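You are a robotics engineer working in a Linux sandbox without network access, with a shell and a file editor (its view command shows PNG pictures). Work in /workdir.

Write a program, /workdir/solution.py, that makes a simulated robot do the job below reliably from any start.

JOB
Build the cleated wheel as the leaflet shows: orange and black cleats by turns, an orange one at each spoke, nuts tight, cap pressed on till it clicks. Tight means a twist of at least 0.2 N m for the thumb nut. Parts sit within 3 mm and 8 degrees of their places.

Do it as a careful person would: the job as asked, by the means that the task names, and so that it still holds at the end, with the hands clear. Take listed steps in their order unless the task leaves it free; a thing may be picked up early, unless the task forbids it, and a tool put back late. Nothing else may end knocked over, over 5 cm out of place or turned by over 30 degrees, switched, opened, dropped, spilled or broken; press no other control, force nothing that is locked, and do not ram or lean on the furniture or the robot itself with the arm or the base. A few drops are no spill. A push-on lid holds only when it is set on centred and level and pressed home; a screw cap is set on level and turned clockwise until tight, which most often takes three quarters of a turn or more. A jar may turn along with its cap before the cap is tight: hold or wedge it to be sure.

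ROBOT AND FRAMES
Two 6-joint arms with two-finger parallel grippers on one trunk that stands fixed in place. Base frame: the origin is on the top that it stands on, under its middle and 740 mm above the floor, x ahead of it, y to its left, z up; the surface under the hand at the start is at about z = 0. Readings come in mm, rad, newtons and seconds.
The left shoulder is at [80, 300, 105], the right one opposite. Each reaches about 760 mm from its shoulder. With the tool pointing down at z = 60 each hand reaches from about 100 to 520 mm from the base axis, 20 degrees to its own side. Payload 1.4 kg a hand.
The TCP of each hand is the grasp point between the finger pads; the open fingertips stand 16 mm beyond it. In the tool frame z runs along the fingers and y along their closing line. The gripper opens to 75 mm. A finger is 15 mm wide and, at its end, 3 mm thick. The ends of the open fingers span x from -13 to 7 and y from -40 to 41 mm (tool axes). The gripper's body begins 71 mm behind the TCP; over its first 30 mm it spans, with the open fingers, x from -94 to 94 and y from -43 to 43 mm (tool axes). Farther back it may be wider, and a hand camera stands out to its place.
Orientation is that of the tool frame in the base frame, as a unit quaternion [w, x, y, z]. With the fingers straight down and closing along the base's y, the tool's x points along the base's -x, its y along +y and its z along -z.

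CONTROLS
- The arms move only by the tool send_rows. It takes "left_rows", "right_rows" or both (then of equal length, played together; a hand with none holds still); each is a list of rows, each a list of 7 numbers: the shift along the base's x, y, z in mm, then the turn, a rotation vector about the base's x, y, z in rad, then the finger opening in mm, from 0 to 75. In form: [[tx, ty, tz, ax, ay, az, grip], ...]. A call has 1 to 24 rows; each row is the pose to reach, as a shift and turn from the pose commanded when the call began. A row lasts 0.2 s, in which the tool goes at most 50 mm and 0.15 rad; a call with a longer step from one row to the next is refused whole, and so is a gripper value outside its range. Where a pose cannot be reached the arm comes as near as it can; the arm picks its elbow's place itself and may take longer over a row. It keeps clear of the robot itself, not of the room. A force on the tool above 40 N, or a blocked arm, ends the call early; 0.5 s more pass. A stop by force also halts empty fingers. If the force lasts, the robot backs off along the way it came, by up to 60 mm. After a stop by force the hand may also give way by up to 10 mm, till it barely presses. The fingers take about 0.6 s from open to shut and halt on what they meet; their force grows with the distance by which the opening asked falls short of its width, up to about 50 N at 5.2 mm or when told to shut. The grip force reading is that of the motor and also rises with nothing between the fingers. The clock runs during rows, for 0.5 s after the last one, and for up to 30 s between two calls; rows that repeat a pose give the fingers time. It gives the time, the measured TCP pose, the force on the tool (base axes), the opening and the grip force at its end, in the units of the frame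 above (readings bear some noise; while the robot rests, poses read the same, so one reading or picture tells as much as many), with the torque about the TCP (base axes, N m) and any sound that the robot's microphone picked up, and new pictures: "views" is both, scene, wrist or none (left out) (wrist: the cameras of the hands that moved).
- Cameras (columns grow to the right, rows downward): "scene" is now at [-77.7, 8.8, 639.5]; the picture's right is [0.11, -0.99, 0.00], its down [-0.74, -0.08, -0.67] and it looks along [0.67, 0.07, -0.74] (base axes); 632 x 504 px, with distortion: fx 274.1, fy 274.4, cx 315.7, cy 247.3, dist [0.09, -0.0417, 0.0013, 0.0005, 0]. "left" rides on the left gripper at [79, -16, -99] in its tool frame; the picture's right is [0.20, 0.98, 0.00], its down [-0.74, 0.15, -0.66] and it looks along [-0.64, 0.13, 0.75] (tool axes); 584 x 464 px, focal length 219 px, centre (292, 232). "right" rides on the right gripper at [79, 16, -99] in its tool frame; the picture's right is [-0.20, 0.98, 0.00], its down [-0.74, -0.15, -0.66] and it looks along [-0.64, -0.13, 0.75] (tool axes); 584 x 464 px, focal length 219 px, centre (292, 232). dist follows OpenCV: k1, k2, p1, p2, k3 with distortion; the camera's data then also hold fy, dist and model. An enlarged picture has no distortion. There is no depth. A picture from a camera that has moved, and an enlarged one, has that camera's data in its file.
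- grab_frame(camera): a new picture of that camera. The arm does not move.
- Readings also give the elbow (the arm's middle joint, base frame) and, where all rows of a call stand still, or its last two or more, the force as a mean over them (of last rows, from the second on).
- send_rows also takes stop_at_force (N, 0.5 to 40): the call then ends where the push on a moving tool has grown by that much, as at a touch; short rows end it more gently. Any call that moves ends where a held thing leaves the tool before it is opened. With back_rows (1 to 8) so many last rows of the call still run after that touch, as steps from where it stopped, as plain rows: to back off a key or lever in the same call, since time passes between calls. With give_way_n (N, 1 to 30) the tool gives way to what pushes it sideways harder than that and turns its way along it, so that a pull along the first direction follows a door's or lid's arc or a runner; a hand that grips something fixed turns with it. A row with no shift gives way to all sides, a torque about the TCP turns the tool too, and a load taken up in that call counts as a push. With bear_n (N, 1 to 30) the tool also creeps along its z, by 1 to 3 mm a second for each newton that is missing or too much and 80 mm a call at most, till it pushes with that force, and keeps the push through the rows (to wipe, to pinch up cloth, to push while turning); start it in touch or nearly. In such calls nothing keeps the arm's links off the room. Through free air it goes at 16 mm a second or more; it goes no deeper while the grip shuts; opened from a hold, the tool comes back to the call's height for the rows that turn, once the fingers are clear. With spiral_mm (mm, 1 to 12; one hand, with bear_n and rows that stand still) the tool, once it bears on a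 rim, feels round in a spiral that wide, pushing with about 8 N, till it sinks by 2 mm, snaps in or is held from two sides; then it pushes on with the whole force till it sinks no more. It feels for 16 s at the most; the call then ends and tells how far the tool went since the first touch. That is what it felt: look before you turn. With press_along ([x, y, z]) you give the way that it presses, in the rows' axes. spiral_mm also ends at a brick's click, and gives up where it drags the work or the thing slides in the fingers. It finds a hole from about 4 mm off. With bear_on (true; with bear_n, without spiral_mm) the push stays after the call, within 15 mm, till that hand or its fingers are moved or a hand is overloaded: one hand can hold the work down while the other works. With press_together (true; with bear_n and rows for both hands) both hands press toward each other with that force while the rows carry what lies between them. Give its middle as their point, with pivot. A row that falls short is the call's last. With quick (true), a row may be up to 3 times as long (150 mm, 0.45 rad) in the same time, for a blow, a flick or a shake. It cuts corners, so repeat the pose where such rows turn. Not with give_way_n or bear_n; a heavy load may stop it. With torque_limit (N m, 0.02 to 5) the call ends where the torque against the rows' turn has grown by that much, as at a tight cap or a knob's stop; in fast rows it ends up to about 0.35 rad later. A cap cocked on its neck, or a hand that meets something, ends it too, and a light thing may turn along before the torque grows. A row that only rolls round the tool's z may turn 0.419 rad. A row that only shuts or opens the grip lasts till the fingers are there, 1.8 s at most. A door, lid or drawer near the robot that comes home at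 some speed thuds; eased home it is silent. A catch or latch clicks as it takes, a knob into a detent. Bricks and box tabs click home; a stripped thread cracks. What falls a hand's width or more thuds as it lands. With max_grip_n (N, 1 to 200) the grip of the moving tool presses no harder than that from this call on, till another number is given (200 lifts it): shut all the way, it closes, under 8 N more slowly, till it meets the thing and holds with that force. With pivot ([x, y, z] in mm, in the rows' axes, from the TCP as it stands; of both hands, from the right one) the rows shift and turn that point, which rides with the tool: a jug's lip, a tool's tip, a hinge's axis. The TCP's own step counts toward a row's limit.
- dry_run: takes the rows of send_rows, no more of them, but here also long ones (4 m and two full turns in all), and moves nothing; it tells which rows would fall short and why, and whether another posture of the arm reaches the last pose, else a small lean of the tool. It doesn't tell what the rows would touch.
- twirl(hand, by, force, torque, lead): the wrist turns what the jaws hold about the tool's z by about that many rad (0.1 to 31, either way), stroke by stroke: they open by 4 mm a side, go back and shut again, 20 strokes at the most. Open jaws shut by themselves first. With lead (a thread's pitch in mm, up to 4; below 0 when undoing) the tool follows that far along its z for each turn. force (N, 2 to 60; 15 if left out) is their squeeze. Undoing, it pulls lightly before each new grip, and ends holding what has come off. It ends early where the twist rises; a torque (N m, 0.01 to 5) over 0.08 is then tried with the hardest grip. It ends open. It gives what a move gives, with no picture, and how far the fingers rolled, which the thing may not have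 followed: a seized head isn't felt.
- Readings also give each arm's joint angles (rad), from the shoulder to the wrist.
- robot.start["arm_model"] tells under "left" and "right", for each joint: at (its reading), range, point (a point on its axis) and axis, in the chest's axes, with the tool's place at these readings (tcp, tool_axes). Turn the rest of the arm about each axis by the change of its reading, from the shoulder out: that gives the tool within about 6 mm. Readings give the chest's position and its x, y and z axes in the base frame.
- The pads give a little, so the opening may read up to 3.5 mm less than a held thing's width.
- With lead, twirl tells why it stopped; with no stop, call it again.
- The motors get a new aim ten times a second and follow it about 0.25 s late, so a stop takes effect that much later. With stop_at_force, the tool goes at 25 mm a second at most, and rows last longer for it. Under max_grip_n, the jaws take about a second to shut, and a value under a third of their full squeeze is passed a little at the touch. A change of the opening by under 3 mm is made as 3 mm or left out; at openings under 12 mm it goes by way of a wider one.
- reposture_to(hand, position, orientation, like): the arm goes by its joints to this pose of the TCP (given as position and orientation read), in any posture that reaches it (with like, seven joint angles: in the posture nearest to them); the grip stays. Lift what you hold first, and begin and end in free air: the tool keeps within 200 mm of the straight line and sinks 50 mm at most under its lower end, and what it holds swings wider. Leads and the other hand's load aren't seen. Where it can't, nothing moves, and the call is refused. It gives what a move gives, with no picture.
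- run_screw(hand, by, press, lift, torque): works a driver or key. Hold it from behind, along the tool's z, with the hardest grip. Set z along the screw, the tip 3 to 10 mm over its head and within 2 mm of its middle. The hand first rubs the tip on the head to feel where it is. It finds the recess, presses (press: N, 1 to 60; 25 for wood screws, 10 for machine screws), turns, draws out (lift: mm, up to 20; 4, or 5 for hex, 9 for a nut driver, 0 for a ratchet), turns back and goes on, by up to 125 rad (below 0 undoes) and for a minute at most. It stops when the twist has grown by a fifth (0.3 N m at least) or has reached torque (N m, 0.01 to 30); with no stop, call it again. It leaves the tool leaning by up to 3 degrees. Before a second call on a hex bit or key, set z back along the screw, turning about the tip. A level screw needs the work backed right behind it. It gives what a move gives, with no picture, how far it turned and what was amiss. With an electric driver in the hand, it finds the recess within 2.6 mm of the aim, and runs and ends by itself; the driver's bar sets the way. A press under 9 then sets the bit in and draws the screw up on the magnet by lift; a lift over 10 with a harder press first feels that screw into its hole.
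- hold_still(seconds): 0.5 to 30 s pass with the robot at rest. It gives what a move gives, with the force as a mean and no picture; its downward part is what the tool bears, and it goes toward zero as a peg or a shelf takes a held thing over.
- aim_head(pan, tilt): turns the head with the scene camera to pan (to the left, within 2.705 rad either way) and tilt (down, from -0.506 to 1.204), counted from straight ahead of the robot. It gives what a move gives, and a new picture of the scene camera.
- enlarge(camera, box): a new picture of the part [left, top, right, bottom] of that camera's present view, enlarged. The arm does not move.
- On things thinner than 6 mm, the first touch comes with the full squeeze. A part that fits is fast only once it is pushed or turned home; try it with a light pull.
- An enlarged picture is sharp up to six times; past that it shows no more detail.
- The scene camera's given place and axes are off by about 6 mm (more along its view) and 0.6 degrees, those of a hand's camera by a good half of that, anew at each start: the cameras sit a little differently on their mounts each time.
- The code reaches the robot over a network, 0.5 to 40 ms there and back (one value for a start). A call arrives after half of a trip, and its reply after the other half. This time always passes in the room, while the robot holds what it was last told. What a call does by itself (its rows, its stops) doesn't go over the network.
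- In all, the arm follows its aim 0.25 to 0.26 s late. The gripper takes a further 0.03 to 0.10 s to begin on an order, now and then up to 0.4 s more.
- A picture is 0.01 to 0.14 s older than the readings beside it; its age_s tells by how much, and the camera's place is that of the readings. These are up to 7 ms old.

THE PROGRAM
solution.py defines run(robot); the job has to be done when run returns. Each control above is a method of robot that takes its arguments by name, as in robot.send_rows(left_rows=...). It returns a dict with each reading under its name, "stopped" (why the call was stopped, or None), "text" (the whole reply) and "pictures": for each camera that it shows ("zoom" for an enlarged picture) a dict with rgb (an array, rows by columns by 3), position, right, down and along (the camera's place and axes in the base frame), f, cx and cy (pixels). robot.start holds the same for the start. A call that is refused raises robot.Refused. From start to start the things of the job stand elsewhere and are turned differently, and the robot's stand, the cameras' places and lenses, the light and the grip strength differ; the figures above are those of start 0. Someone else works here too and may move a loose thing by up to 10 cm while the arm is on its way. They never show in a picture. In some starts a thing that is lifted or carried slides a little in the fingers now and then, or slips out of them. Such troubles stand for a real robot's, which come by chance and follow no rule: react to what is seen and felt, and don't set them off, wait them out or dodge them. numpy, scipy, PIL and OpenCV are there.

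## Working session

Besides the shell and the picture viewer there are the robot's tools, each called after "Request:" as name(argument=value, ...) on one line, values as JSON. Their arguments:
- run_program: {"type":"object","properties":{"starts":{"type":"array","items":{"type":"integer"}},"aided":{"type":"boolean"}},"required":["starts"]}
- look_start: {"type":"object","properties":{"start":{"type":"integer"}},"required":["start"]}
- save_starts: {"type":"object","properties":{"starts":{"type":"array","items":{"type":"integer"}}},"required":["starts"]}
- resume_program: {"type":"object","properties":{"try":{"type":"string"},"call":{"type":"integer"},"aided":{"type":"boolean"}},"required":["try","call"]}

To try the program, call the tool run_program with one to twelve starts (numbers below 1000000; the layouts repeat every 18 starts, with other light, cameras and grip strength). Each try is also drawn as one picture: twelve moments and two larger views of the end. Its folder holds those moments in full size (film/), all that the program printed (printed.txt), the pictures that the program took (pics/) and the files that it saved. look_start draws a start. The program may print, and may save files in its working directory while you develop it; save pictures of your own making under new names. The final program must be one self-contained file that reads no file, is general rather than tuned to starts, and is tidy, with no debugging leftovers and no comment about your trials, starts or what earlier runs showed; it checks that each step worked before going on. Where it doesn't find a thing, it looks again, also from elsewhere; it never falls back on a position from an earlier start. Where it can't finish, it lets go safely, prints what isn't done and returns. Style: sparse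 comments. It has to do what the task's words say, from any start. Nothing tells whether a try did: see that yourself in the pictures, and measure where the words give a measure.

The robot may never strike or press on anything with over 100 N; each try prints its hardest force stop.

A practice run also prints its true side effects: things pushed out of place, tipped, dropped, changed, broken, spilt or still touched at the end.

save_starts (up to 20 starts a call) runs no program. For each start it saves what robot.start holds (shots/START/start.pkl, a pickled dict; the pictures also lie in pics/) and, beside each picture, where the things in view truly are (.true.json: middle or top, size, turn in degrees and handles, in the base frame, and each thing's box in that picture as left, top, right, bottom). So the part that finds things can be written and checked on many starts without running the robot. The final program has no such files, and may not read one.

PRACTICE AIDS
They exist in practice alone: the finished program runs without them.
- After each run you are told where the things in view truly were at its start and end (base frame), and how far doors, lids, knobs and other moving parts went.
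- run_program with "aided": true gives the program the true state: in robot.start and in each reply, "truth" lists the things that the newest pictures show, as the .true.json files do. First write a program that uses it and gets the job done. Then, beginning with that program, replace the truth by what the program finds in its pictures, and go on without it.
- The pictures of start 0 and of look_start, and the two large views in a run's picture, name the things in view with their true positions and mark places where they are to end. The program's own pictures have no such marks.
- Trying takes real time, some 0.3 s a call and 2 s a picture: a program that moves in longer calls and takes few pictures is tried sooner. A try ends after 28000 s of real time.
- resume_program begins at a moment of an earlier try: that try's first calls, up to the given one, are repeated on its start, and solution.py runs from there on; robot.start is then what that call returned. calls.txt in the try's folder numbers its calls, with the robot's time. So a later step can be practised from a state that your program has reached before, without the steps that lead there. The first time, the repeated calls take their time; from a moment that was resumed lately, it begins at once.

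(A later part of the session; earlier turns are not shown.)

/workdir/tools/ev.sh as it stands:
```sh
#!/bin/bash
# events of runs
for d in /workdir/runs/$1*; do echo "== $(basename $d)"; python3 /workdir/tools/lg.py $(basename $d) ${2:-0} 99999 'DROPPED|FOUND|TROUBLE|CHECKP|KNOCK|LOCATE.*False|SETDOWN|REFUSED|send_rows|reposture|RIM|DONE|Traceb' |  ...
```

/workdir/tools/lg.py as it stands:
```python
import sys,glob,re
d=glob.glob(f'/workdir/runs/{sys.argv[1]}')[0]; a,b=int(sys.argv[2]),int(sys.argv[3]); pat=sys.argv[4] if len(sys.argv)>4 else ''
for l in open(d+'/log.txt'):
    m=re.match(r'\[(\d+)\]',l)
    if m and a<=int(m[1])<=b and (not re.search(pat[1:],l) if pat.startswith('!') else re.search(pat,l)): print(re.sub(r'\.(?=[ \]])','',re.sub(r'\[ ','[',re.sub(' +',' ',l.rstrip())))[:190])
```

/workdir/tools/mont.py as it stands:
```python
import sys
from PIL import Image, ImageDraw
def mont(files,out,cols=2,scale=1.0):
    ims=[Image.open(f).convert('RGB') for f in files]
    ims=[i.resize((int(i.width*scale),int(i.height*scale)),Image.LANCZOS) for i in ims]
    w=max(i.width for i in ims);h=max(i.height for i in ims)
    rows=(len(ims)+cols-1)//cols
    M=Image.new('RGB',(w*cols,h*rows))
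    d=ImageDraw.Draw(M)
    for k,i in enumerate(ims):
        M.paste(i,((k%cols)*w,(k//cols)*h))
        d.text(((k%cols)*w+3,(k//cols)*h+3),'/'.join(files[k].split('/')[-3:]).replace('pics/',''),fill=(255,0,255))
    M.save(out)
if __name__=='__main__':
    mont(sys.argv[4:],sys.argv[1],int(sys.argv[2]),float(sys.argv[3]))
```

Request:
run_program(starts=[100,101,102,103,104,105,106,107])

```text
start 100: the program ran to its end; ended at 1445 s after 1403 calls; force stops 0; side effects: none; picture: runs/059_start100/film.png
truly, at the start (base frame, mm): wheel drum middle [224.0, 233.0, 23.0], turned -63.0 degrees; tall cleat middle [208.0, -198.0, 27.0], turned -93.0 degrees; low cleat middle [204.0, -297.0, 27.0], turned -93.0 degrees; tall cleat middle [206.0, -248.0, 27.0], turned -93.0 degrees; low cleat middle [201.0, -347.0, 27.0], turned -93.0 degrees; tall cleat middle [258.0, -200.0, 27.0], turned -93.0 degrees; low cleat middle [254.0, -300.0, 27.0], turned -93.0 degrees; tall cleat middle [256.0, -250.0, 27.0], turned -93.0 degrees; low cleat middle [251.0, -350.0, 27.0], turned -93.0 degrees; tall cleat middle [308.0, -202.0, 27.0], turned -93.0 degrees; low cleat middle [303.0, -302.0, 27.0], turned -93.0 degrees; tall cleat middle [306.0, -252.0, 27.0], turned -93.0 degrees; low cleat middle [301.0, -352.0, 27.0], turned -93.0 degrees; clamp plate middle [404.0, 432.0, 8.0], turned -94.0 degrees; flanged bearing middle [483.0, 243.0, 11.0], turned -86.0 degrees; thumb nut middle [301.0, -458.0, 13.0], turned -109.0 degrees
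truly, at the end (base frame, mm): wheel drum middle [275.0, -75.0, 58.0], turned 150.0 degrees; tall cleat middle [236.0, -7.0, 58.0], turned 122.0 degrees; low cleat middle [210.0, -113.0, 58.0], turned -149.0 degrees; tall cleat middle [314.0, -7.0, 58.0], turned 60.0 degrees; low cleat middle [210.0, -37.0, 58.0], turned 151.0 degrees; tall cleat middle [236.0, -143.0, 58.0], turned -120.0 degrees; low cleat middle [275.0, -150.0, 58.0], turned -90.0 degrees; tall cleat middle [354.0, -75.0, 58.0], turned 0.0 degrees; low cleat middle [275.0, 0.0, 58.0], turned 90.0 degrees; tall cleat middle [314.0, -143.0, 58.0], turned -60.0 degrees; low cleat middle [340.0, -113.0, 58.0], turned -30.0 degrees; tall cleat middle [197.0, -75.0, 58.0], turned 180.0 degrees; low cleat middle [340.0, -37.0, 58.0], turned 32.0 degrees; clamp plate middle [275.0, -76.0, 89.0], turned 150.0 degrees; flanged bearing middle [275.0, -75.0, 96.0], turned -142.0 degrees; thumb nut middle [299.0, -33.0, 98.0], turned -21.0 degrees
The wheel is built.

start 101: the program ran to its end; ended at 1160 s after 1145 calls; force stops 0; side effects: none; picture: runs/059_start101/film.png
truly, at the start (base frame, mm): wheel drum middle [159.0, -49.0, 23.0], turned -41.0 degrees; tall cleat middle [399.0, -300.0, 27.0], turned -38.0 degrees; low cleat middle [478.0, -362.0, 27.0], turned -38.0 degrees; tall cleat middle [438.0, -331.0, 27.0], turned -38.0 degrees; low cleat middle [517.0, -393.0, 27.0], turned -38.0 degrees; tall cleat middle [430.0, -261.0, 27.0], turned -38.0 degrees; low cleat middle [509.0, -323.0, 27.0], turned -38.0 degrees; tall cleat middle [469.0, -292.0, 27.0], turned -38.0 degrees; low cleat middle [548.0, -354.0, 27.0], turned -38.0 degrees; tall cleat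 middle [461.0, -221.0, 27.0], turned -38.0 degrees; low cleat middle [540.0, -283.0, 27.0], turned -38.0 degrees; tall cleat middle [500.0, -252.0, 27.0], turned -38.0 degrees; low cleat middle [579.0, -314.0, 27.0], turned -38.0 degrees; clamp plate middle [-102.0, 150.0, 8.0], turned -91.0 degrees; flanged bearing middle [70.0, 55.0, 11.0], turned -39.0 degrees; thumb nut middle [460.0, -444.0, 13.0], turned -58.0 degrees
truly, at the end (base frame, mm): wheel drum middle [318.0, -212.0, 58.0], turned -165.0 degrees; tall cleat middle [262.0, -268.0, 58.0], turned -136.0 degrees; low cleat middle [298.0, -285.0, 58.0], turned -105.0 degrees; tall cleat middle [242.0, -192.0, 58.0], turned 164.0 degrees; low cleat middle [245.0, -232.0, 58.0], turned -166.0 degrees; tall cleat middle [338.0, -288.0, 58.0], turned -75.0 degrees; low cleat middle [337.0, -139.0, 58.0], turned 75.0 degrees; tall cleat middle [298.0, -137.0, 58.0], turned 103.0 degrees; low cleat middle [265.0, -159.0, 58.0], turned 135.0 degrees; tall cleat middle [373.0, -157.0, 58.0], turned 45.0 degrees; low cleat middle [371.0, -266.0, 58.0], turned -45.0 degrees; tall cleat middle [394.0, -232.0, 58.0], turned -15.0 degrees; low cleat middle [390.0, -193.0, 58.0], turned 13.0 degrees; clamp plate middle [318.0, -212.0, 89.0], turned 75.0 degrees; flanged bearing middle [318.0, -212.0, 96.0], turned 179.0 degrees; thumb nut middle [306.0, -166.0, 98.0], turned 148.0 degrees
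The wheel is built.

start 102: the program ran to its end; ended at 1189 s after 1174 calls; force stops 0; side effects: none; picture: runs/059_start102/film.png
truly, at the start (base frame, mm): wheel drum middle [229.0, 211.0, 23.0], turned -86.0 degrees; tall cleat middle [156.0, -224.0, 27.0], turned -66.0 degrees; low cleat middle [196.0, -316.0, 27.0], turned -66.0 degrees; tall cleat middle [176.0, -270.0, 27.0], turned -66.0 degrees; low cleat middle [216.0, -361.0, 27.0], turned -66.0 degrees; tall cleat middle [202.0, -204.0, 27.0], turned -66.0 degrees; low cleat middle [242.0, -295.0, 27.0], turned -66.0 degrees; tall cleat middle [222.0, -250.0, 27.0], turned -66.0 degrees; low cleat middle [262.0, -341.0, 27.0], turned -66.0 degrees; tall cleat middle [247.0, -184.0, 27.0], turned -66.0 degrees; low cleat middle [288.0, -275.0, 27.0], turned -66.0 degrees; tall cleat middle [267.0, -230.0, 27.0], turned -66.0 degrees; low cleat middle [308.0, -321.0, 27.0], turned -66.0 degrees; clamp plate middle [195.0, 391.0, 8.0], turned -89.0 degrees; flanged bearing middle [513.0, 319.0, 11.0], turned -73.0 degrees; thumb nut middle [436.0, -327.0, 13.0], turned -74.0 degrees
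truly, at the end (base frame, mm): wheel drum middle [274.0, -75.0, 58.0], turned -90.0 degrees; tall cleat middle [314.0, -143.0, 58.0], turned -60.0 degrees; low cleat middle [210.0, -38.0, 58.0], turned 148.0 degrees; tall cleat middle [314.0, -8.0, 58.0], turned 57.0 degrees; low cleat middle [340.0, -38.0, 58.0], turned 30.0 degrees; tall cleat middle [196.0, -75.0, 58.0], turned -180.0 degrees; low cleat middle [209.0, -113.0, 58.0], turned -150.0 degrees; tall cleat middle [353.0, -75.0, 58.0], turned 0.0 degrees; low cleat middle [274.0, 0.0, 58.0], turned 90.0 degrees; tall cleat middle [235.0, -8.0, 58.0], turned 122.0 degrees; low cleat middle [275.0, -150.0, 58.0], turned -91.0 degrees; tall cleat middle [235.0, -143.0, 58.0], turned -121.0 degrees; low cleat middle [340.0, -113.0, 58.0], turned -30.0 degrees; clamp plate middle [275.0, -76.0, 89.0], turned -90.0 degrees; flanged bearing middle [275.0, -75.0, 96.0], turned -149.0 degrees; thumb nut middle [299.0, -117.0, 98.0], turned 164.0 degrees
The wheel is built.

start 103: the program ran to its end; ended at 1345 s after 1288 calls; force stops 0; side effects: none; picture: runs/059_start103/film.png
truly, at the start (base frame, mm): wheel drum middle [170.0, -80.0, 23.0], turned -58.0 degrees; tall cleat middle [169.0, -440.0, 27.0], turned -94.0 degrees; low cleat middle [162.0, -539.0, 27.0], turned -94.0 degrees; tall cleat middle [166.0, -489.0, 27.0], turned -94.0 degrees; low cleat middle [158.0, -589.0, 27.0], turned -94.0 degrees; tall cleat middle [219.0, -443.0, 27.0], turned -94.0 degrees; low cleat middle [212.0, -543.0, 27.0], turned -94.0 degrees; tall cleat middle [215.0, -493.0, 27.0], turned -94.0 degrees; low cleat middle [208.0, -593.0, 27.0], turned -94.0 degrees; tall cleat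 middle [269.0, -447.0, 27.0], turned -94.0 degrees; low cleat middle [262.0, -547.0, 27.0], turned -94.0 degrees; tall cleat middle [265.0, -497.0, 27.0], turned -94.0 degrees; low cleat middle [258.0, -597.0, 27.0], turned -94.0 degrees; clamp plate middle [192.0, 146.0, 8.0], turned -96.0 degrees; flanged bearing middle [472.0, 44.0, 11.0], turned -63.0 degrees; thumb nut middle [216.0, -661.0, 13.0], turned -76.0 degrees
truly, at the end (base frame, mm): wheel drum middle [225.0, -325.0, 58.0], turned -90.0 degrees; tall cleat middle [186.0, -258.0, 58.0], turned 118.0 degrees; low cleat middle [225.0, -250.0, 58.0], turned 92.0 degrees; tall cleat middle [265.0, -258.0, 58.0], turned 59.0 degrees; low cleat middle [160.0, -287.0, 58.0], turned 150.0 degrees; tall cleat middle [147.0, -325.0, 58.0], turned -180.0 degrees; low cleat middle [160.0, -363.0, 58.0], turned -150.0 degrees; tall cleat middle [186.0, -393.0, 58.0], turned -120.0 degrees; low cleat middle [291.0, -363.0, 58.0], turned -30.0 degrees; tall cleat middle [264.0, -393.0, 58.0], turned -62.0 degrees; low cleat middle [290.0, -288.0, 58.0], turned 29.0 degrees; tall cleat middle [304.0, -326.0, 58.0], turned -2.0 degrees; low cleat middle [225.0, -401.0, 58.0], turned -92.0 degrees; clamp plate middle [225.0, -325.0, 89.0], turned 150.0 degrees; flanged bearing middle [225.0, -325.0, 96.0], turned -143.0 degrees; thumb nut middle [249.0, -367.0, 98.0], turned 54.0 degrees
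The wheel is built.

start 104: the program ran to its end; ended at 1154 s after 1102 calls; force stops 0; side effects: none; picture: runs/059_start104/film.png
truly, at the start (base frame, mm): wheel drum middle [290.0, 248.0, 23.0], turned -96.0 degrees; tall cleat middle [277.0, -177.0, 27.0], turned -85.0 degrees; low cleat middle [285.0, -277.0, 27.0], turned -85.0 degrees; tall cleat middle [281.0, -227.0, 27.0], turned -85.0 degrees; low cleat middle [289.0, -327.0, 27.0], turned -85.0 degrees; tall cleat middle [327.0, -173.0, 27.0], turned -85.0 degrees; low cleat middle [335.0, -273.0, 27.0], turned -85.0 degrees; tall cleat middle [331.0, -223.0, 27.0], turned -85.0 degrees; low cleat middle [339.0, -323.0, 27.0], turned -85.0 degrees; tall cleat middle [377.0, -169.0, 27.0], turned -85.0 degrees; low cleat middle [385.0, -269.0, 27.0], turned -85.0 degrees; tall cleat middle [381.0, -219.0, 27.0], turned -85.0 degrees; low cleat middle [389.0, -319.0, 27.0], turned -85.0 degrees; clamp plate middle [215.0, 434.0, 8.0], turned -102.0 degrees; flanged bearing middle [400.0, 321.0, 11.0], turned -67.0 degrees; thumb nut middle [193.0, -338.0, 13.0], turned -56.0 degrees
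truly, at the end (base frame, mm): wheel drum middle [275.0, -75.0, 58.0], turned -90.0 degrees; tall cleat middle [197.0, -75.0, 58.0], turned 177.0 degrees; low cleat middle [210.0, -113.0, 58.0], turned -149.0 degrees; tall cleat middle [314.0, -143.0, 58.0], turned -60.0 degrees; low cleat middle [340.0, -38.0, 58.0], turned 30.0 degrees; tall cleat middle [236.0, -8.0, 58.0], turned 120.0 degrees; low cleat middle [210.0, -38.0, 58.0], turned 150.0 degrees; tall cleat middle [236.0, -143.0, 58.0], turned -120.0 degrees; low cleat middle [275.0, 0.0, 58.0], turned 91.0 degrees; tall cleat middle [353.0, -75.0, 58.0], turned 0.0 degrees; low cleat middle [341.0, -113.0, 58.0], turned -31.0 degrees; tall cleat middle [314.0, -8.0, 58.0], turned 60.0 degrees; low cleat middle [275.0, -150.0, 58.0], turned -90.0 degrees; clamp plate middle [274.0, -75.0, 89.0], turned 150.0 degrees; flanged bearing middle [275.0, -75.0, 96.0], turned -125.0 degrees; thumb nut middle [299.0, -117.0, 98.0], turned -147.0 degrees
/workdir/p/8_job.py:96: RuntimeWarning: invalid value encountered in arccos
  self.note('PLAN', part.shape.name, cost[a, s, k].round(2), arm.name, k, np.degrees(np.arccos(-hold[2, 2])).round(), hover.round())
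The wheel is built.

start 105: the program ran to its end; ended at 1762 s after 1780 calls; force stops 0; side effects: none; picture: runs/059_start105/film.png
truly, at the start (base frame, mm): wheel drum middle [243.0, 217.0, 23.0], turned -96.0 degrees; tall cleat middle [319.0, -204.0, 27.0], turned -94.0 degrees; low cleat middle [311.0, -304.0, 27.0], turned -94.0 degrees; tall cleat middle [315.0, -254.0, 27.0], turned -94.0 degrees; low cleat middle [307.0, -354.0, 27.0], turned -94.0 degrees; tall cleat middle [369.0, -208.0, 27.0], turned -94.0 degrees; low cleat middle [361.0, -308.0, 27.0], turned -94.0 degrees; tall cleat middle [365.0, -258.0, 27.0], turned -94.0 degrees; low cleat middle [357.0, -358.0, 27.0], turned -94.0 degrees; tall cleat middle [419.0, -212.0, 27.0], turned -94.0 degrees; low cleat middle [411.0, -312.0, 27.0], turned -94.0 degrees; tall cleat middle [415.0, -262.0, 27.0], turned -94.0 degrees; low cleat middle [407.0, -362.0, 27.0], turned -94.0 degrees; clamp plate middle [427.0, 444.0, 8.0], turned -110.0 degrees; flanged bearing middle [384.0, 306.0, 11.0], turned -91.0 degrees; thumb nut middle [333.0, -425.0, 13.0], turned -94.0 degrees
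truly, at the end (base frame, mm): wheel drum middle [275.0, -75.0, 58.0], turned -90.0 degrees; tall cleat middle [314.0, -143.0, 58.0], turned -60.0 degrees; low cleat middle [210.0, -112.0, 58.0], turned -152.0 degrees; tall cleat middle [236.0, -7.0, 58.0], turned 120.0 degrees; low cleat middle [275.0, 0.0, 58.0], turned 90.0 degrees; tall cleat middle [235.0, -143.0, 58.0], turned -120.0 degrees; low cleat middle [340.0, -113.0, 58.0], turned -30.0 degrees; tall cleat middle [353.0, -76.0, 58.0], turned 0.0 degrees; low cleat middle [340.0, -38.0, 58.0], turned 32.0 degrees; tall cleat middle [196.0, -75.0, 58.0], turned 180.0 degrees; low cleat middle [275.0, -151.0, 58.0], turned -90.0 degrees; tall cleat middle [314.0, -8.0, 58.0], turned 60.0 degrees; low cleat middle [210.0, -37.0, 58.0], turned 150.0 degrees; clamp plate middle [276.0, -75.0, 89.0], turned 150.0 degrees; flanged bearing middle [275.0, -75.0, 96.0], turned -152.0 degrees; thumb nut middle [227.0, -75.0, 98.0], turned -130.0 degrees
/workdir/p/8_job.py:96: RuntimeWarning: invalid value encountered in arccos
  self.note('PLAN', part.shape.name, cost[a, s, k].round(2), arm.name, k, np.degrees(np.arccos(-hold[2, 2])).round(), hover.round())
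The wheel is built.

start 106: the program ran to its end; ended at 1270 s after 1285 calls; force stops 0; side effects: none; picture: runs/059_start106/film.png
truly, at the start (base frame, mm): wheel drum middle [274.0, 223.0, 23.0], turned -103.0 degrees; tall cleat middle [236.0, -192.0, 27.0], turned -90.0 degrees; low cleat middle [236.0, -292.0, 27.0], turned -90.0 degrees; tall cleat middle [236.0, -242.0, 27.0], turned -90.0 degrees; low cleat middle [236.0, -342.0, 27.0], turned -90.0 degrees; tall cleat middle [286.0, -192.0, 27.0], turned -90.0 degrees; low cleat middle [286.0, -292.0, 27.0], turned -90.0 degrees; tall cleat middle [286.0, -242.0, 27.0], turned -90.0 degrees; low cleat middle [286.0, -342.0, 27.0], turned -90.0 degrees; tall cleat middle [336.0, -192.0, 27.0], turned -90.0 degrees; low cleat middle [336.0, -292.0, 27.0], turned -90.0 degrees; tall cleat middle [336.0, -242.0, 27.0], turned -90.0 degrees; low cleat middle [336.0, -342.0, 27.0], turned -90.0 degrees; clamp plate middle [254.0, 463.0, 8.0], turned -80.0 degrees; flanged bearing middle [309.0, 340.0, 11.0], turned -96.0 degrees; thumb nut middle [282.0, -443.0, 13.0], turned -106.0 degrees
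truly, at the end (base frame, mm): wheel drum middle [274.0, -75.0, 58.0], turned -90.0 degrees; low cleat middle [274.0, -150.0, 58.0], turned -90.0 degrees; tall cleat middle [196.0, -74.0, 58.0], turned 179.0 degrees; tall cleat middle [314.0, -7.0, 58.0], turned 60.0 degrees; low cleat middle [209.0, -112.0, 58.0], turned -149.0 degrees; tall cleat middle [235.0, -143.0, 58.0], turned -120.0 degrees; low cleat middle [275.0, 0.0, 58.0], turned 89.0 degrees; tall cleat middle [236.0, -7.0, 58.0], turned 119.0 degrees; low cleat middle [209.0, -37.0, 58.0], turned 151.0 degrees; tall cleat middle [314.0, -143.0, 58.0], turned -61.0 degrees; clamp plate middle [275.0, -74.0, 89.0], turned 150.0 degrees; flanged bearing middle [275.0, -75.0, 96.0], turned -126.0 degrees; thumb nut middle [299.0, -33.0, 98.0], turned -62.0 degrees; thumb nut middle [227.0, -75.0, 98.0], turned 176.0 degrees; thumb nut middle [299.0, -117.0, 98.0], turned -29.0 degrees; hub cap middle [275.0, -75.0, 119.0], turned 106.0 degrees
/workdir/p/8_job.py:96: RuntimeWarning: invalid value encountered in arccos
  self.note('PLAN', part.shape.name, cost[a, s, k].round(2), arm.name, k, np.degrees(np.arccos(-hold[2, 2])).round(), hover.round())
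The wheel is built.

start 107: the program ran to its end; ended at 1275 s after 1309 calls; force stops 0; side effects: none; picture: runs/059_start107/film.png
truly, at the start (base frame, mm): wheel drum middle [203.0, 227.0, 23.0], turned -98.0 degrees; tall cleat middle [318.0, -182.0, 27.0], turned -98.0 degrees; low cleat middle [303.0, -281.0, 27.0], turned -98.0 degrees; tall cleat middle [310.0, -232.0, 27.0], turned -98.0 degrees; low cleat middle [296.0, -331.0, 27.0], turned -98.0 degrees; tall cleat middle [367.0, -190.0, 27.0], turned -98.0 degrees; low cleat middle [353.0, -289.0, 27.0], turned -98.0 degrees; tall cleat middle [360.0, -239.0, 27.0], turned -98.0 degrees; low cleat middle [345.0, -338.0, 27.0], turned -98.0 degrees; tall cleat middle [417.0, -197.0, 27.0], turned -98.0 degrees; low cleat middle [402.0, -296.0, 27.0], turned -98.0 degrees; tall cleat middle [409.0, -247.0, 27.0], turned -98.0 degrees; low cleat middle [395.0, -345.0, 27.0], turned -98.0 degrees; clamp plate middle [215.0, 481.0, 8.0], turned -138.0 degrees; flanged bearing middle [369.0, 386.0, 11.0], turned -128.0 degrees; thumb nut middle [154.0, -303.0, 13.0], turned -91.0 degrees
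truly, at the end (base frame, mm): wheel drum middle [274.0, -75.0, 58.0], turned 150.0 degrees; tall cleat middle [353.0, -75.0, 58.0], turned 1.0 degrees; low cleat middle [209.0, -112.0, 58.0], turned -150.0 degrees; tall cleat middle [314.0, -143.0, 58.0], turned -57.0 degrees; low cleat middle [274.0, -150.0, 58.0], turned -88.0 degrees; tall cleat middle [196.0, -74.0, 58.0], turned 180.0 degrees; low cleat middle [339.0, -113.0, 58.0], turned -29.0 degrees; tall cleat middle [236.0, -7.0, 58.0], turned 121.0 degrees; low cleat middle [275.0, 0.0, 58.0], turned 90.0 degrees; tall cleat middle [235.0, -143.0, 58.0], turned -120.0 degrees; low cleat middle [210.0, -37.0, 58.0], turned 150.0 degrees; tall cleat middle [314.0, -8.0, 58.0], turned 57.0 degrees; low cleat middle [340.0, -38.0, 58.0], turned 29.0 degrees; clamp plate middle [275.0, -75.0, 89.0], turned 150.0 degrees; flanged bearing middle [275.0, -75.0, 96.0], turned -174.0 degrees; thumb nut middle [227.0, -75.0, 98.0], turned 107.0 degrees
/workdir/p/8_job.py:96: RuntimeWarning: invalid value encountered in arccos
  self.note('PLAN', part.shape.name, cost[a, s, k].round(2), arm.name, k, np.degrees(np.arccos(-hold[2, 2])).round(), hover.round())
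The wheel is built.
```

```bash
cd /workdir && sed -i 's/np.degrees(np.arccos(-hold\[2, 2\])).round(), hover/np.degrees(np.arccos(-0.999999 * hold[2, 2])).round(), hover/' p/8_job.py && bash tools/ev.sh 059 0 900
```

```text
== 059_start100
. 54;. 93;x4 [197] TROUBLE the orange does not go home;. 421;. 458;. 494;. 540;. 583;. 618;. 663;. 713;. 748;. 787;. 822;. 858;. 910;. 1019;[1026] TROUBLE the thumb nut is not where it was;. 1154;. 1248;. 1356;. 1399;[1403] DONE;

== 059_start101
. 55;. 93;. 132;. 178;. 223;. 259;. 297;. 342;. 382;. 419;. 456;[489] RIM;. 503;. 546;. 592;[608] SETDOWN;[626] TROUBLE the clamp plate is not where it was;. 669;. 757;. 858;. 949;. 1095;. 1141;[1145] DONE;

== 059_start102
. 56;. 102;. 149;. 192;. 243;. 287;. 321;. 363;. 418;. 467;. 519;. 554;. 590;. 627;[638] TROUBLE the clamp plate is not where it was;. 691;. 795;. 890;. 976;. 1116;. 1170;[1174] DONE;

== 059_start103
. 65;. 104;. 146;. 192;. 235;. 283;[325] RIM;. 345;[360] SETDOWN;. 445;. 482;. 520;[553] RIM;. 566;. 603;. 638;. 679;. 717;. 880;. 971;[979] TROUBLE the thumb nut is not where it was;. 1099;[1148] (row 7: the arm would meet the robot's body; short by 2.0 mm and 0.105 rad)"] None;[1149] TROUBLE the right arm stopped: out of reach;. 1247;. 1286;[1288] DONE;

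== 059_start104
. 54;. 101;. 152;. 192;[226] RIM;. 240;. 276;. 318;[358] RIM;. 377;. 417;. 454;. 489;. 528;. 565;. 600;. 639;. 737;. 835;. 937;. 1053;. 1098;[1102] DONE;

== 059_start105
. 54;. 122;. 173;[275] TROUBLE the orange does not go home;. 304;x3 [392] TROUBLE the orange does not go home;. 535;. 587;. 624;. 662;. 726;[760] RIM;. 774;. 810;[827] send_rows ['stopped in row 8 (right hand): the held thing left the tool;[828] TROUBLE the right arm stopped: stopped in row 8 (right hand): the held thing left the tool;[877] SETDOWN;x8 [935] RIM;[1064] TROUBLE the black does not go in;[1066] SETDOWN;. 1122;. 1163;. 1199;. 1253;. 1345;. 1443;. 1547;. 1681;[1691] TROUBLE the cap is not where it was;. 1776;[1780] DONE;

== 059_start106
. 54;. 99;. 137;. 175;[193] TROUBLE the right arm stopped: stopped in row 5 (right hand): the held thing left the tool;[244] SETDOWN;[298] RIM;. 315;. 350;. 389;. 422;[472] RIM;. 513;. 553;. 594;. 644;. 681;. 719;[799] RIM;. 827;. 927;. 1023;. 1115;. 1228;. 1280;[1285] DONE;

== 059_start107
. 71;. 137;. 207;. 249;. 290;. 332;. 367;. 403;. 450;. 490;. 525;. 568;. 605;. 648;[722] RIM;. 736;. 837;. 970;[993] (row 4: the arm would meet the robot's body; short by 10.0 mm and 0.0 rad)"] None;[994] TROUBLE the right arm stopped: out of reach;. 1139;. 1255;. 1305;[1309] DONE;
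```

View /workdir/runs/059_start106/film.png

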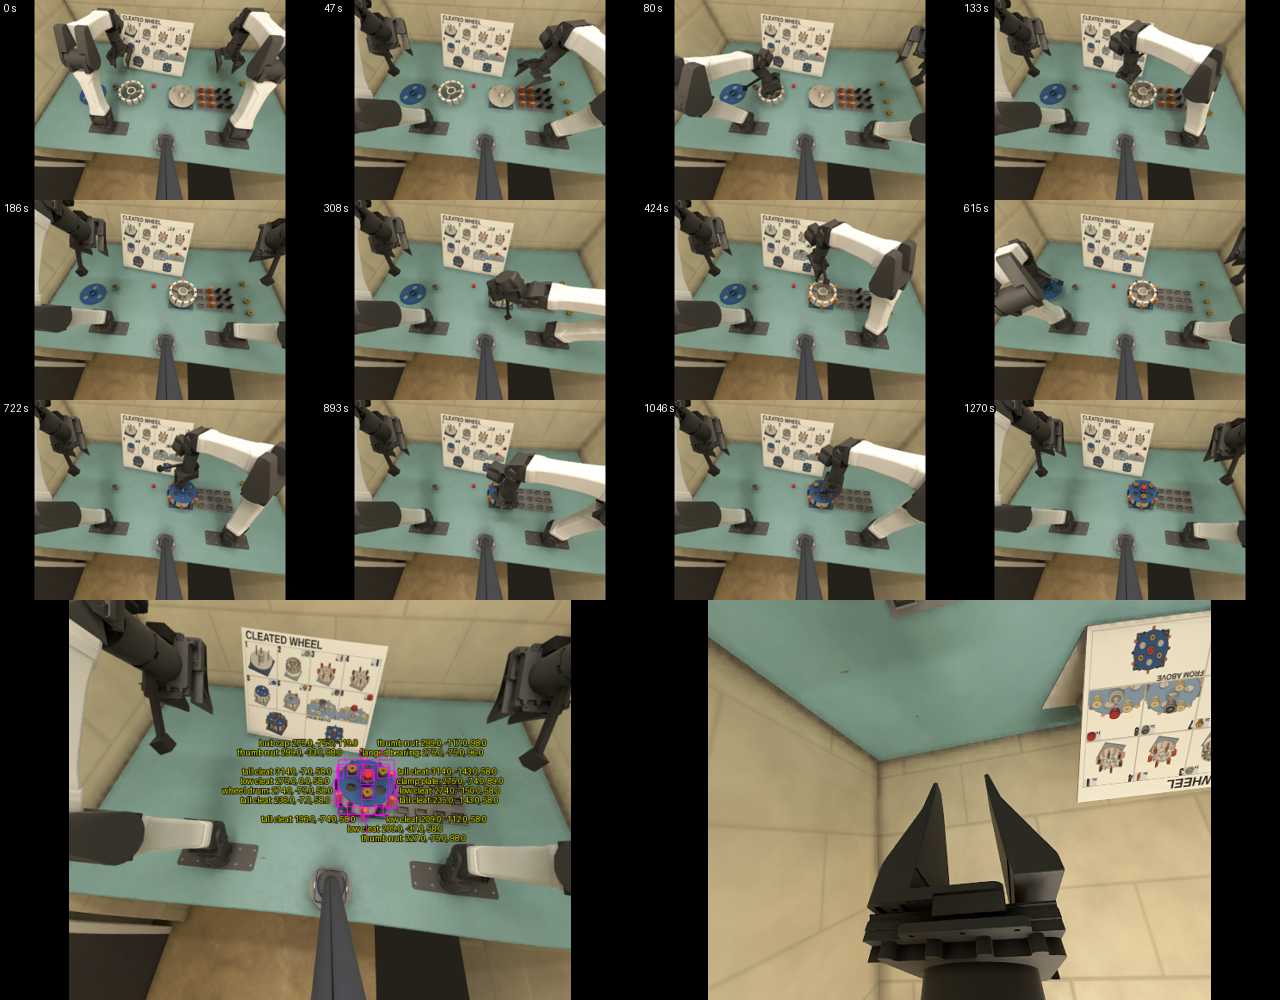

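```bash
cd /workdir && python3 tools/lg.py 059_start100 94 200 '!match|SINK' | cut -c1-170 | head -70
```

```text
[96] move left 2 [288 359 293] err [-2.6 -0.5 0.6] [2 -8 2 5 3 -3] F [0.8 -0.2 2 ]
[99] PLAN orange cleat 1.46 right 3 10.0 [0 0 50]
[101] move right 1 [207 -243 101] err [2.1 -0.9 2.2] [-4 -8 -4 -3 5 1] F [1.4 -1.2 -0.4]
[104] move right 4 [206 -244 71] err [-1 1 -1.1] [7 1 3 -1 -0 1] F [-0.6 0.1 0.8]
[106] move right 2 [207 -243 51] err [-0.6 -0.3 -1.5] [-0 5 3 -3 0 -5] F [-0.7 0.7 0.5]
[108] grip right (0,) 12.4 55.2
[108] PICK 14.0 [21.86 21.63 21.49] 12.4
[109] move right 6 [206 -244 109] err [-1.1 -0.2 -0.6] [1 1 2 3 -0 1] F [0.4 0.5 -1.1]
[113] move right 1 [388 -130 143] err [2.5 1.2 0 ] [-1 5 -7 -5 -2 -2] F [-1.6 -1.5 -2.4]
[115] move right 2 [314 -10 143] err [-0.2 -0 -2.8] [-0 4 5 -3 -1 2] F [1.2 1 0.6]
[118] miss [-0.63 0.44 62.17 -0.12 15.53 -9.15]
[119] move right 1 [314 -10 132] err [0.2 -0.3 -0.8] [-3 1 1 -1 -5 -2] F [1.5 2.1 2 ]
[121] miss [-0.2 -0.42 53.2 2.21 4.92 -3.78]
[122] move right 1 [314 -10 129] err [0.2 -1.2 0.5] [-0 -5 6 -2 4 -2] F [1.4 0.8 0.9]
[125] miss [-0.85 -1.06 51.62 -4.92 -1.06 0.11]
[132] miss [-0.03 -0.32 52.13 -4.53 3.55 -1.99]
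[133] move right 2 [314 -10 112] err [-0.1 -0.4 0.8] [-3 3 -8 9 -6 -1] F [1.5 0.9 0.6]
[133] PECK [-0.52 0.22 34.84 6.4 3.01 -0.42]
[134] move right 2 [314 -10 98] err [-0 -0.4 2.2] [-1 2 -12 13 -1 0] F [1.3 1.4 0.9]
[137] miss [-0.53 0.09 22.02 4.29 1.08 1.79]
[138] grip right (np.float64(23.4),) 23.4 0.0
[139] move right 5 [313 -11 149] err [0.7 -1.6 0.3] [-4 0 -1 4 -1 -7] F [0 -1 -0.5]
[142] SEATED [0.27 -0.06 2.44 -0.09 2.02 -0.53]
[144] move right 1 [262 -365 295] err [-2.4 -2.1 0.3] [-11 -2 -2 6 2 -2] F [0.6 0.6 0.2]
[147] PLAN orange cleat 0.62 left 23 0.0 [0 0 50]
[149] move left 1 [313 -11 121] err [0.9 -2.3 2 ] [-0 -4 -1 -9 -6 1] F [0.1 -0.6 0.2]
[151] move left 3 [313 -12 102] err [0.3 0.6 -1.5] [0 5 -2 2 4 -2] F [-0.6 0.2 -0.7]
[152] move left 1 [313 -12 94] err [-0.2 0.4 1.6] [-1 2 -8 11 -1 1] F [1.8 0.7 2.2]
[153] move left 1 [313 -12 90] err [-0.1 0.6 5.7] [-1 -1 -21 23 1 -5] F [1.2 1.1 3.3]
[154] move left 1 [313 -12 89] err [-0.5 0.4 4.8] [0 -6 -11 14 0 -4] F [2 1.4 5.7]
[155] move left 1 [313 -12 88] err [-1 0.4 4.7] [0 -9 -6 10 -2 -2] F [-0.3 0.9 9.6]
[157] move left 5 [312 -11 136] err [1 0.8 0.3] [-3 -2 2 -3 2 -3] F [-1.6 1.4 -1.2]
[158] grip left (50,) 49.9 0.1
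[161] SEATED [0.28 -0.13 2.36 -0.17 3.19 0.99]
[164] PLAN orange cleat 0.62 left 23 0.0 [0 0 50]
[166] move left 1 [314 -11 120] err [-0.1 0.4 -2.5] [0 -1 11 -8 1 -1] F [1.3 0.1 1.3]
[168] move left 2 [313 -11 102] err [-1.1 -1.2 0.2] [3 3 -4 4 -3 4] F [0.8 -0.9 -0.6]
[171] move left 1 [313 -12 95] err [-0.3 -0.2 0 ] [0 1 -1 1 -2 0] F [1.3 -1.5 2 ]
[172] move left 1 [313 -12 89] err [-0.5 -0.1 5.5] [0 -11 -6 8 -2 0] F [0.3 0.3 5.1]
[173] move left 1 [313 -12 88] err [-0.6 0.6 4.7] [-0 -9 -6 10 0 -1] F [-1.4 0.6 6.1]
[174] move left 1 [313 -12 87] err [-0.6 0.6 5.7] [-0 -9 -9 14 0 2] F [-0.3 0.4 12.3]
[176] move left 5 [313 -12 135] err [0.3 1.5 0.6] [-3 -5 4 -0 -0 -2] F [-0.8 1.3 -0.2]
[177] grip left (50,) 50.0 0.0
[180] SEATED [0.24 -0.15 2.28 -0.28 4.33 0.65]
[183] PLAN orange cleat 0.62 left 23 0.0 [0 0 50]
[185] move left 1 [314 -11 120] err [-0.3 0.8 -3.1] [0 2 9 -5 2 -1] F [0.2 0.7 0.4]
[187] move left 2 [314 -11 102] err [-0.6 0.7 -0.9] [-0 -3 7 -3 -0 3] F [1.4 -0.5 -0.5]
[189] move left 1 [313 -11 95] err [-0.6 0.3 -0.6] [1 0 2 0 1 -1] F [-1.7 0.5 -1.8]
[190] move left 1 [313 -11 88] err [-0 -1 6] [-1 -0 -22 20 -6 -2] F [0.2 -0.4 5.2]
[191] move left 1 [313 -11 88] err [-0.8 -0.7 5.1] [2 -6 -11 11 -2 2] F [-0.2 1.4 7.5]
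[193] move left 5 [312 -13 135] err [0.2 0.9 1.4] [-2 -6 3 -1 -0 -1] F [-0.1 1 0.1]
[194] grip left (50,) 50.4 0.1
[197] SEATED [0.19 -0.19 2.4 -0.32 5.39 1.65]
[197] TROUBLE the orange cleat does not go home
[198] grip left (np.float64(60.4),) 60.5 0.0
[199] move left 5 [314 -12 186] err [9.9 -8.3 0.5] [-4 14 -17 -38 -3 -4] F [0.7 -1 -1.2]
```

```bash
cd /workdir && python3 tools/lg.py 059_start100 76 94 'miss|SEATED|PECK|match|SINK' | cut -c1-170 | tail -16; for s in 100 101 102 103 104 105 106 107; do echo $s $(python3 tools/lg.py 059_start$s 0 9999 'SEATED' | sed -E 's/.*SEATED \[//' | awk '{printf "%.1f ",$3}'); done; python3 tools/lg.py 059_start100 139 142 'match' | cut -c1-170
```

```text
[82] match#59 left drum loose sup 0.71 col 1.00 n 498 chi 0.0 [0 -0 -0 -0.7 0 -0.1]
[83] match#60 scene drum sup 0.66 col 1.00 n 512 chi 0.6 [0.1 -0 -0.5 3.1 0.8 -1.1]
[83] miss [-0.32 -0.57 68.6 -1.52 1.67 0.81]
[84] PECK [-0.99 0.01 51.48 -2.57 7.97 -4.51]
[86] match#61 left stand sup 0.60 col 1.00 n 406 chi 0.1 [-0.3 0.2 0.1 2.1 -0.8 6.5]
[87] match#62 left drum sup 0.68 col 1.00 n 454 chi 0.7 [0.1 0 -0 -0.1 -5 0.8]
[87] match#63 left drum loose sup 0.68 col 1.00 n 454 chi 0.0 [0.2 0.1 0 0 -6.4 0.7]
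[88] match#64 scene drum sup 0.63 col 1.00 n 484 chi 0.6 [-0 -0.3 0.9 1.1 -3.8 5.2]
[88] miss [0.11 0.33 -0.06 -0.58 0.82 -2.47]
[91] match#65 left stand sup 0.59 col 1.00 n 358 chi 0.4 [-0.3 -0.3 -0.3 -1.8 -0.3 2.1]
[91] match#66 left drum sup 0.76 col 1.00 n 552 chi 0.3 [0.1 0.3 -0.3 -1.2 -1.6 -2.7]
[92] match#67 left drum sup 0.76 col 1.00 n 553 chi 0.1 [0.1 0 -0.1 -0.4 -0.9 -0.1]
[92] match#68 left drum loose sup 0.76 col 1.00 n 553 chi 0.1 [0.1 0 -0.1 -0.4 -0.9 -0.1]
[93] match#69 scene drum sup 0.68 col 1.00 n 572 chi 0.3 [-0 -0.4 0.7 -0.4 0.3 0.2]
[93] match#70 scene drum loose sup 0.68 col 1.00 n 572 chi 0.2 [-0 -0.4 0.7 -0.4 0.2 0.2]
[93] SEATED [0.03 0.21 -0.04 -0.86 -0.82 -2.27]
100 -0.0 2.4 2.4 2.3 2.4 2.5 2.2 2.2 2.1 2.4 2.1 2.1 2.1 2.5 2.3 2.4 2.4 2.4 1.8 1.4 1.8 1.1 0.7 0.2 -0.3 0.3 0.5 -0.9 1.3 1.9 0.0 5.7 -0.3 5.5 -0.2 5.3 0.6 0.4 0.3 0.4
101 -0.2 0.4 0.7 1.7 -0.0 0.1 -0.9 0.8 0.3 1.5 0.5 -0.8 0.4 -0.3 5.4 -0.4 5.4 -0.6 5.7 -0.5 10.0 10.1 0.2 -0.4
102 -0.1 1.9 0.1 0.4 1.0 1.0 1.5 0.7 -0.6 2.2 0.7 1.4 1.4 -0.3 -0.1 5.2 -0.2 5.5 -0.2 5.9 -0.1 1.7 0.2 0.0
103 0.1 1.7 1.4 0.6 0.2 -0.6 0.7 -0.1 0.6 0.9 -0.1 0.1 0.9 0.1 5.6 -0.5 5.8 -0.2 5.4 -0.3 0.2 -0.0 0.0
104 -0.1 2.0 1.4 0.4 0.0 1.0 1.4 -1.1 -1.2 0.7 0.6 1.9 1.5 1.1 -0.3 5.4 -0.3 5.5 -0.2 5.9 0.0 2.8 0.1 0.2
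105 0.2 2.5 0.5 2.5 2.6 2.6 2.7 2.6 1.6 2.0 2.2 2.3 2.3 2.5 2.2 2.2 2.0 2.4 2.3 2.3 2.3 2.5 1.8 1.3 1.2 -0.2 -0.9 -0.5 0.2 0.8 1.7 0.3 0.3 5.7 0.1 6.3 -0.5 5.8 0.1 1.1 0.4 0.2
106 -0.4 1.0 0.8 0.7 -0.2 0.8 0.2 -0.0 -0.1 0.5 0.5 0.9 1.2 -0.1 6.1 -0.1 5.8 -0.2 5.7 -0.1 1.9 0.3 -11.3
107 -0.2 1.1 1.0 1.3 1.1 -0.1 0.8 0.1 0.0 0.9 -1.1 1.1 1.1 0.1 6.0 -0.1 5.6 -0.1 6.4 -0.8 1.6 0.3 0.4
[140] match#103 right stand sup 0.57 col 1.00 n 160 chi 0.8 [-0 -0.2 1 0.1 1.9 2.2]
[140] match#104 right drum sup 0.79 col 1.00 n 278 chi 0.5 [0.1 -0 -0.6 1.6 -0.2 0.1]
[141] match#105 right orange cleat sup 0.64 col 0.91 n 50 chi 1.7 [-0.8 0.3 0.6 -2.2 -2.2 -20.2]
[141] match#106 right orange cleat loose sup 0.77 col 0.96 n 50 chi 1.9 [3.5 -0.5 -4.8 1.1 1.6 2.2]
[142] match#107 scene orange cleat sup 0.62 col 0.86 n 75 chi 2.1 [5.3 -9.7 -17 -1.3 6.5 -5.7]
[142] match#108 scene orange cleat loose sup 0.59 col 0.89 n 75 chi 1.5 [-1.4 0.9 -0.5 -3.3 1.3 -1.7]
```

```bash
cd /workdir/runs/059_start100 && python3 ../../tools/mont.py /workdir/tmp/m.jpg 2 0.9 ov/105.jpg ov/106.jpg ov/107.jpg ov/104.jpg
```

```text
(no output)
```

View /workdir/tmp/m.jpg

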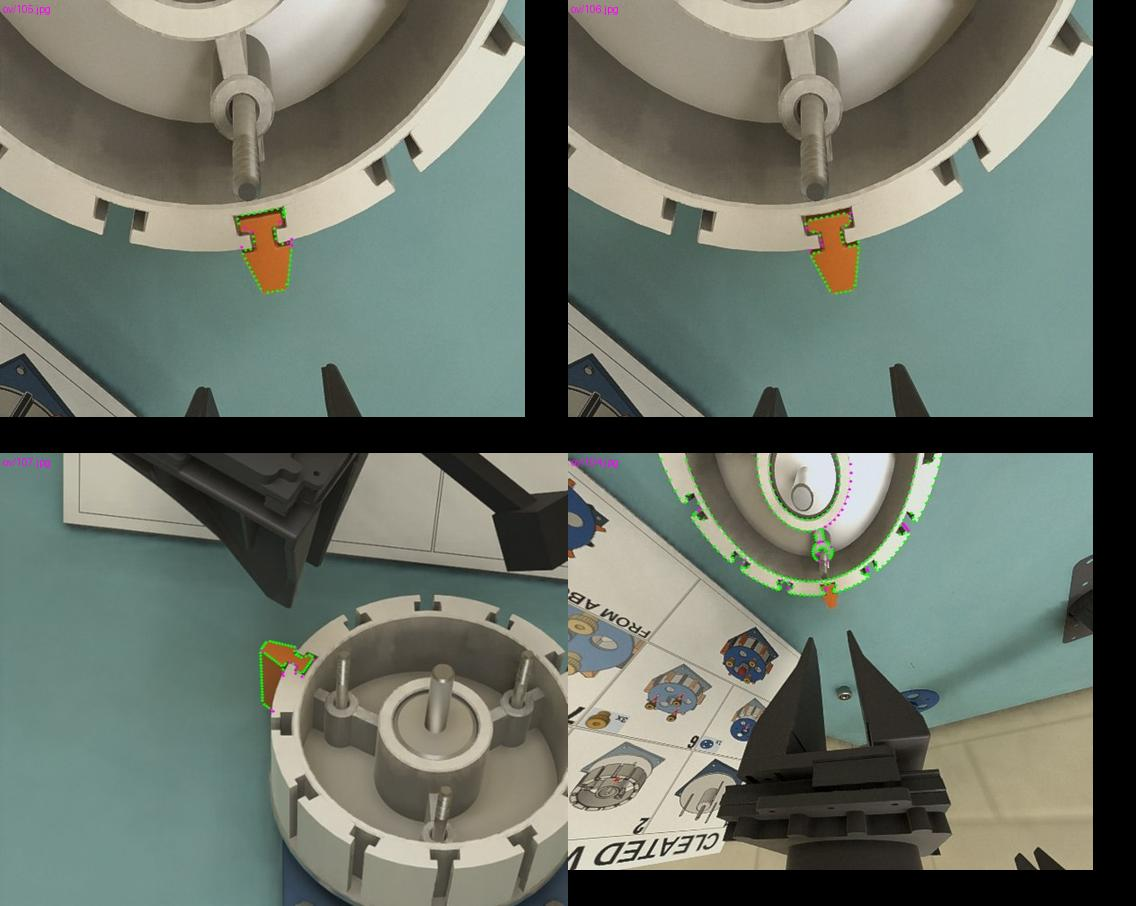

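```bash
cd /workdir && python3 tools/lg.py 059_start105 877 965 'PLAN|PICK|miss|PECK|RIM|SETD|black' | grep -v loose | cut -c1-150 | head -50
```

```text
[877] match#577 right black cleat sup 0.62 col 1.00 n 131 chi 0.3 [0.8 -0.2 -0.1 3 7.3 -18.6]
[877] SETDOWN [[1.0, -0.1, -0.0, 282.55], [0.0, 0.0, -1.0, 154.5], [0.1, 1.0, 0.0, 6.97]]
[881] match#579 right black cleat sup 0.69 col 1.00 n 129 chi 0.6 [0.6 -0.4 -0.1 -3.5 -3.2 10.6]
[883] match#581 right black cleat sup 0.68 col 1.00 n 130 chi 0.5 [0.7 -0.3 -0 -0.1 1 -7.7]
[891] PLAN black cleat 4.92 left 53 126.0 [0 0 50]
[894] match#583 left black cleat sup 0.72 col 0.84 n 122 chi 2.8 [4.6 0 -2.1 20.8 -11.5 -92.6]
[896] match#585 left black cleat sup 0.64 col 0.97 n 120 chi 4.2 [0.3 -0.3 -0.8 3.4 1.5 -66.6]
[898] match#587 left black cleat sup 0.69 col 0.97 n 120 chi 3.7 [0.2 -3.5 0.2 -7.7 -0.7 6.6]
[907] PICK 19.0 [47.81 49.26 50.71] 18.0
[909] match#588 left black cleat sup 0.67 col 0.70 n 111 chi 2.9 [-0.3 1 0.9 -4.3 22.4 -64.9]
[916] match#592 left black cleat sup 0.58 col 1.00 n 114 chi 1.9 [0.1 -0.7 -0.3 -1 0.5 41.5]
[916] miss [-2.2 4.84 63.98 -14.17 -12.44 106.93]
[921] match#596 left black cleat sup 0.59 col 1.00 n 109 chi 7.4 [-0.2 -3.3 -1.2 -38.2 -4.3 52.1]
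[921] miss [-2.25 2.64 52.11 -19.98 -0.43 52.09]
[924] match#600 left black cleat sup 0.61 col 1.00 n 114 chi 1.2 [0.5 -3.7 0.5 -25.6 -0 -4.4]
[924] miss [-1.38 0.14 51.21 -6 -0.72 -1.8 ]
[932] match#604 left black cleat sup 0.62 col 1.00 n 115 chi 0.6 [0.3 -2.9 0.5 -22.4 -0.7 -2.2]
[932] miss [-0.43 0.06 50.73 -14.22 -0.95 -4.53]
[933] PECK [-0.47 4.18 43.26 28.14 -3.24 7.2 ]
[935] match#608 left black cleat sup 0.61 col 0.99 n 108 chi 0.4 [0.3 -2.7 0.5 -13.9 -0.7 -0.5]
[935] miss [-1.17 4.36 43.76 25.08 -2.73 7.81]
[935] RIM [-0.43 -0.34 45.11 32.59 -4.18 6.26]
[938] match#612 left black cleat sup 0.63 col 1.00 n 111 chi 0.6 [-0.3 1.8 -0.6 -13.3 1.8 1 ]
[938] miss [0.22 1.64 50 -3.59 1.49 0.98]
[949] match#616 left black cleat sup 0.63 col 1.00 n 112 chi 0.5 [-0.3 1.8 -0.5 -11.7 2.2 0.6]
[949] miss [-0.16 0.56 49.13 -4.3 -1.96 0.61]
[950] PECK [1.15 8.59 46.35 44.41 -4.9 1.61]
[952] match#620 left black cleat sup 0.62 col 1.00 n 112 chi 0.3 [-0.3 2 -0.4 -7.1 1.4 1 ]
[952] miss [0.67 8.86 46.71 42.12 -5.25 2.46]
[952] RIM [0.4 10.25 46.22 39.64 -4.26 3.12]
[955] match#624 left black cleat sup 0.62 col 1.00 n 114 chi 0.1 [-0.1 0.6 -0.1 -7 -0.2 0.7]
[955] miss [1.32 0.83 51.16 5.98 -5.18 -4.63]
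```

```bash
cd /workdir/runs/059_start105 && python3 ../../tools/mont.py /workdir/tmp/m.jpg 2 0.9 ov/604.jpg ov/608.jpg ov/610.jpg ov/620.jpg; cd /workdir;  python3 tools/lg.py 059_start105 897 935 | cut -c1-150 | head -50
```

```text
[897] move left 3 [296 154 15] err [0.1 -0.4 3 ] [-2 -8 -0 5 -8 -1] F [-0.8 2.2 3.1]
[898] match#587 left black cleat sup 0.69 col 0.97 n 120 chi 3.7 [0.2 -3.5 0.2 -7.7 -0.7 6.6]
[907] grip left (0,) 18.0 57.7
[907] PICK 19.0 [47.81 49.26 50.71] 18.0
[908] move left 6 [298 153 78] err [2.8 -0.4 2.3] [1 3 -14 6 -0 0] F [0 -0.2 -1.2]
[909] match#588 left black cleat sup 0.67 col 0.70 n 111 chi 2.9 [-0.3 1 0.9 -4.3 22.4 -64.9]
[909] match#589 left black cleat loose sup 0.70 col 0.69 n 111 chi 1.3 [-0.4 1.7 1 -10.4 28.8 -107.2]
[912] move left 3 [176 -0 141] err [1.6 -1.3 -0.2] [-2 7 -2 -6 4 4] F [1.3 -0.3 0.4]
[914] move left 2 [202 -105 141] err [2.9 -0.7 0.4] [-7 4 -3 -4 -3 -2] F [0.3 -0.2 0.5]
[915] match#590 left stand sup 0.49 col 1.00 n 279 chi 1.5 [-1.4 -0.5 0.9 -2.1 1.4 -1.4]
[915] match#591 left drum sup 0.71 col 1.00 n 435 chi 0.7 [-0.1 -0.3 0.4 0.1 -2.4 1.4]
[916] match#592 left black cleat sup 0.58 col 1.00 n 114 chi 1.9 [0.1 -0.7 -0.3 -1 0.5 41.5]
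[916] match#593 left black cleat loose sup 0.66 col 1.00 n 114 chi 1.4 [-0.9 3 0.1 -16.3 -11.5 101.7]
[916] miss [-2.2 4.84 63.98 -14.17 -12.44 106.93]
[917] move left 2 [201 -101 131] err [2.3 -1.8 1.2] [-3 6 -7 -4 3 -3] F [0.1 -0.8 0.2]
[920] match#594 left stand sup 0.47 col 1.00 n 261 chi 1.2 [-0.4 -0 0.5 -1.2 0.2 -3.2]
[920] match#595 left drum sup 0.66 col 1.00 n 391 chi 1.4 [-0.1 -0.3 0.5 0.3 -2 0.7]
[921] match#596 left black cleat sup 0.59 col 1.00 n 109 chi 7.4 [-0.2 -3.3 -1.2 -38.2 -4.3 52.1]
[921] match#597 left black cleat loose sup 0.59 col 1.00 n 109 chi 1.3 [-0.2 -3.9 -1.2 -47.2 -3.1 58.2]
[921] miss [-2.25 2.64 52.11 -19.98 -0.43 52.09]
[922] move left 1 [200 -99 129] err [1.2 -0.1 0.3] [-3 -2 5 -10 -3 -2] F [0.6 -1.2 0.5]
[923] match#598 left stand sup 0.46 col 1.00 n 251 chi 1.3 [0.1 -0.7 0.2 -0.1 0.4 -2.2]
[923] match#599 left drum sup 0.65 col 1.00 n 369 chi 2.2 [0 -0.4 0.5 1.3 -3.1 1.5]
[924] match#600 left black cleat sup 0.61 col 1.00 n 114 chi 1.2 [0.5 -3.7 0.5 -25.6 -0 -4.4]
[924] match#601 left black cleat loose sup 0.62 col 1.00 n 114 chi 1.1 [0.5 -4.1 0.4 -71.8 -0.8 -11.2]
[924] miss [-1.38 0.14 51.21 -6 -0.72 -1.8 ]
[931] match#602 left stand sup 0.48 col 1.00 n 251 chi 0.4 [-0.2 -0.1 -0.1 -0 1 -1.6]
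[931] match#603 left drum sup 0.65 col 1.00 n 367 chi 1.0 [0.1 -0.2 0.3 0 -1.3 1.5]
[932] match#604 left black cleat sup 0.62 col 1.00 n 115 chi 0.6 [0.3 -2.9 0.5 -22.4 -0.7 -2.2]
[932] match#605 left black cleat loose sup 0.62 col 1.00 n 115 chi 0.4 [0.3 -3.1 0.5 -33 -0.6 -1.9]
[932] miss [-0.43 0.06 50.73 -14.22 -0.95 -4.53]
[933] move left 2 [200 -100 112] err [2 -2.4 8.7] [-0 -11 -5 -12 8 1] F [0 1.7 4.1]
[933] PECK [-0.47 4.18 43.26 28.14 -3.24 7.2 ]
[934] match#606 left stand sup 0.48 col 1.00 n 253 chi 0.3 [-0.2 -0.7 -0.8 -1.2 2.3 -6.2]
[934] match#607 left drum sup 0.61 col 1.00 n 335 chi 2.0 [0.3 -0 0.3 0.5 -2 6 ]
[935] match#608 left black cleat sup 0.61 col 0.99 n 108 chi 0.4 [0.3 -2.7 0.5 -13.9 -0.7 -0.5]
[935] match#609 left black cleat loose sup 0.61 col 0.99 n 108 chi 0.3 [0.3 -2.9 0.5 -22.9 -0.5 -0.6]
[935] miss [-1.17 4.36 43.76 25.08 -2.73 7.81]
[935] RIM [-0.43 -0.34 45.11 32.59 -4.18 6.26]
```

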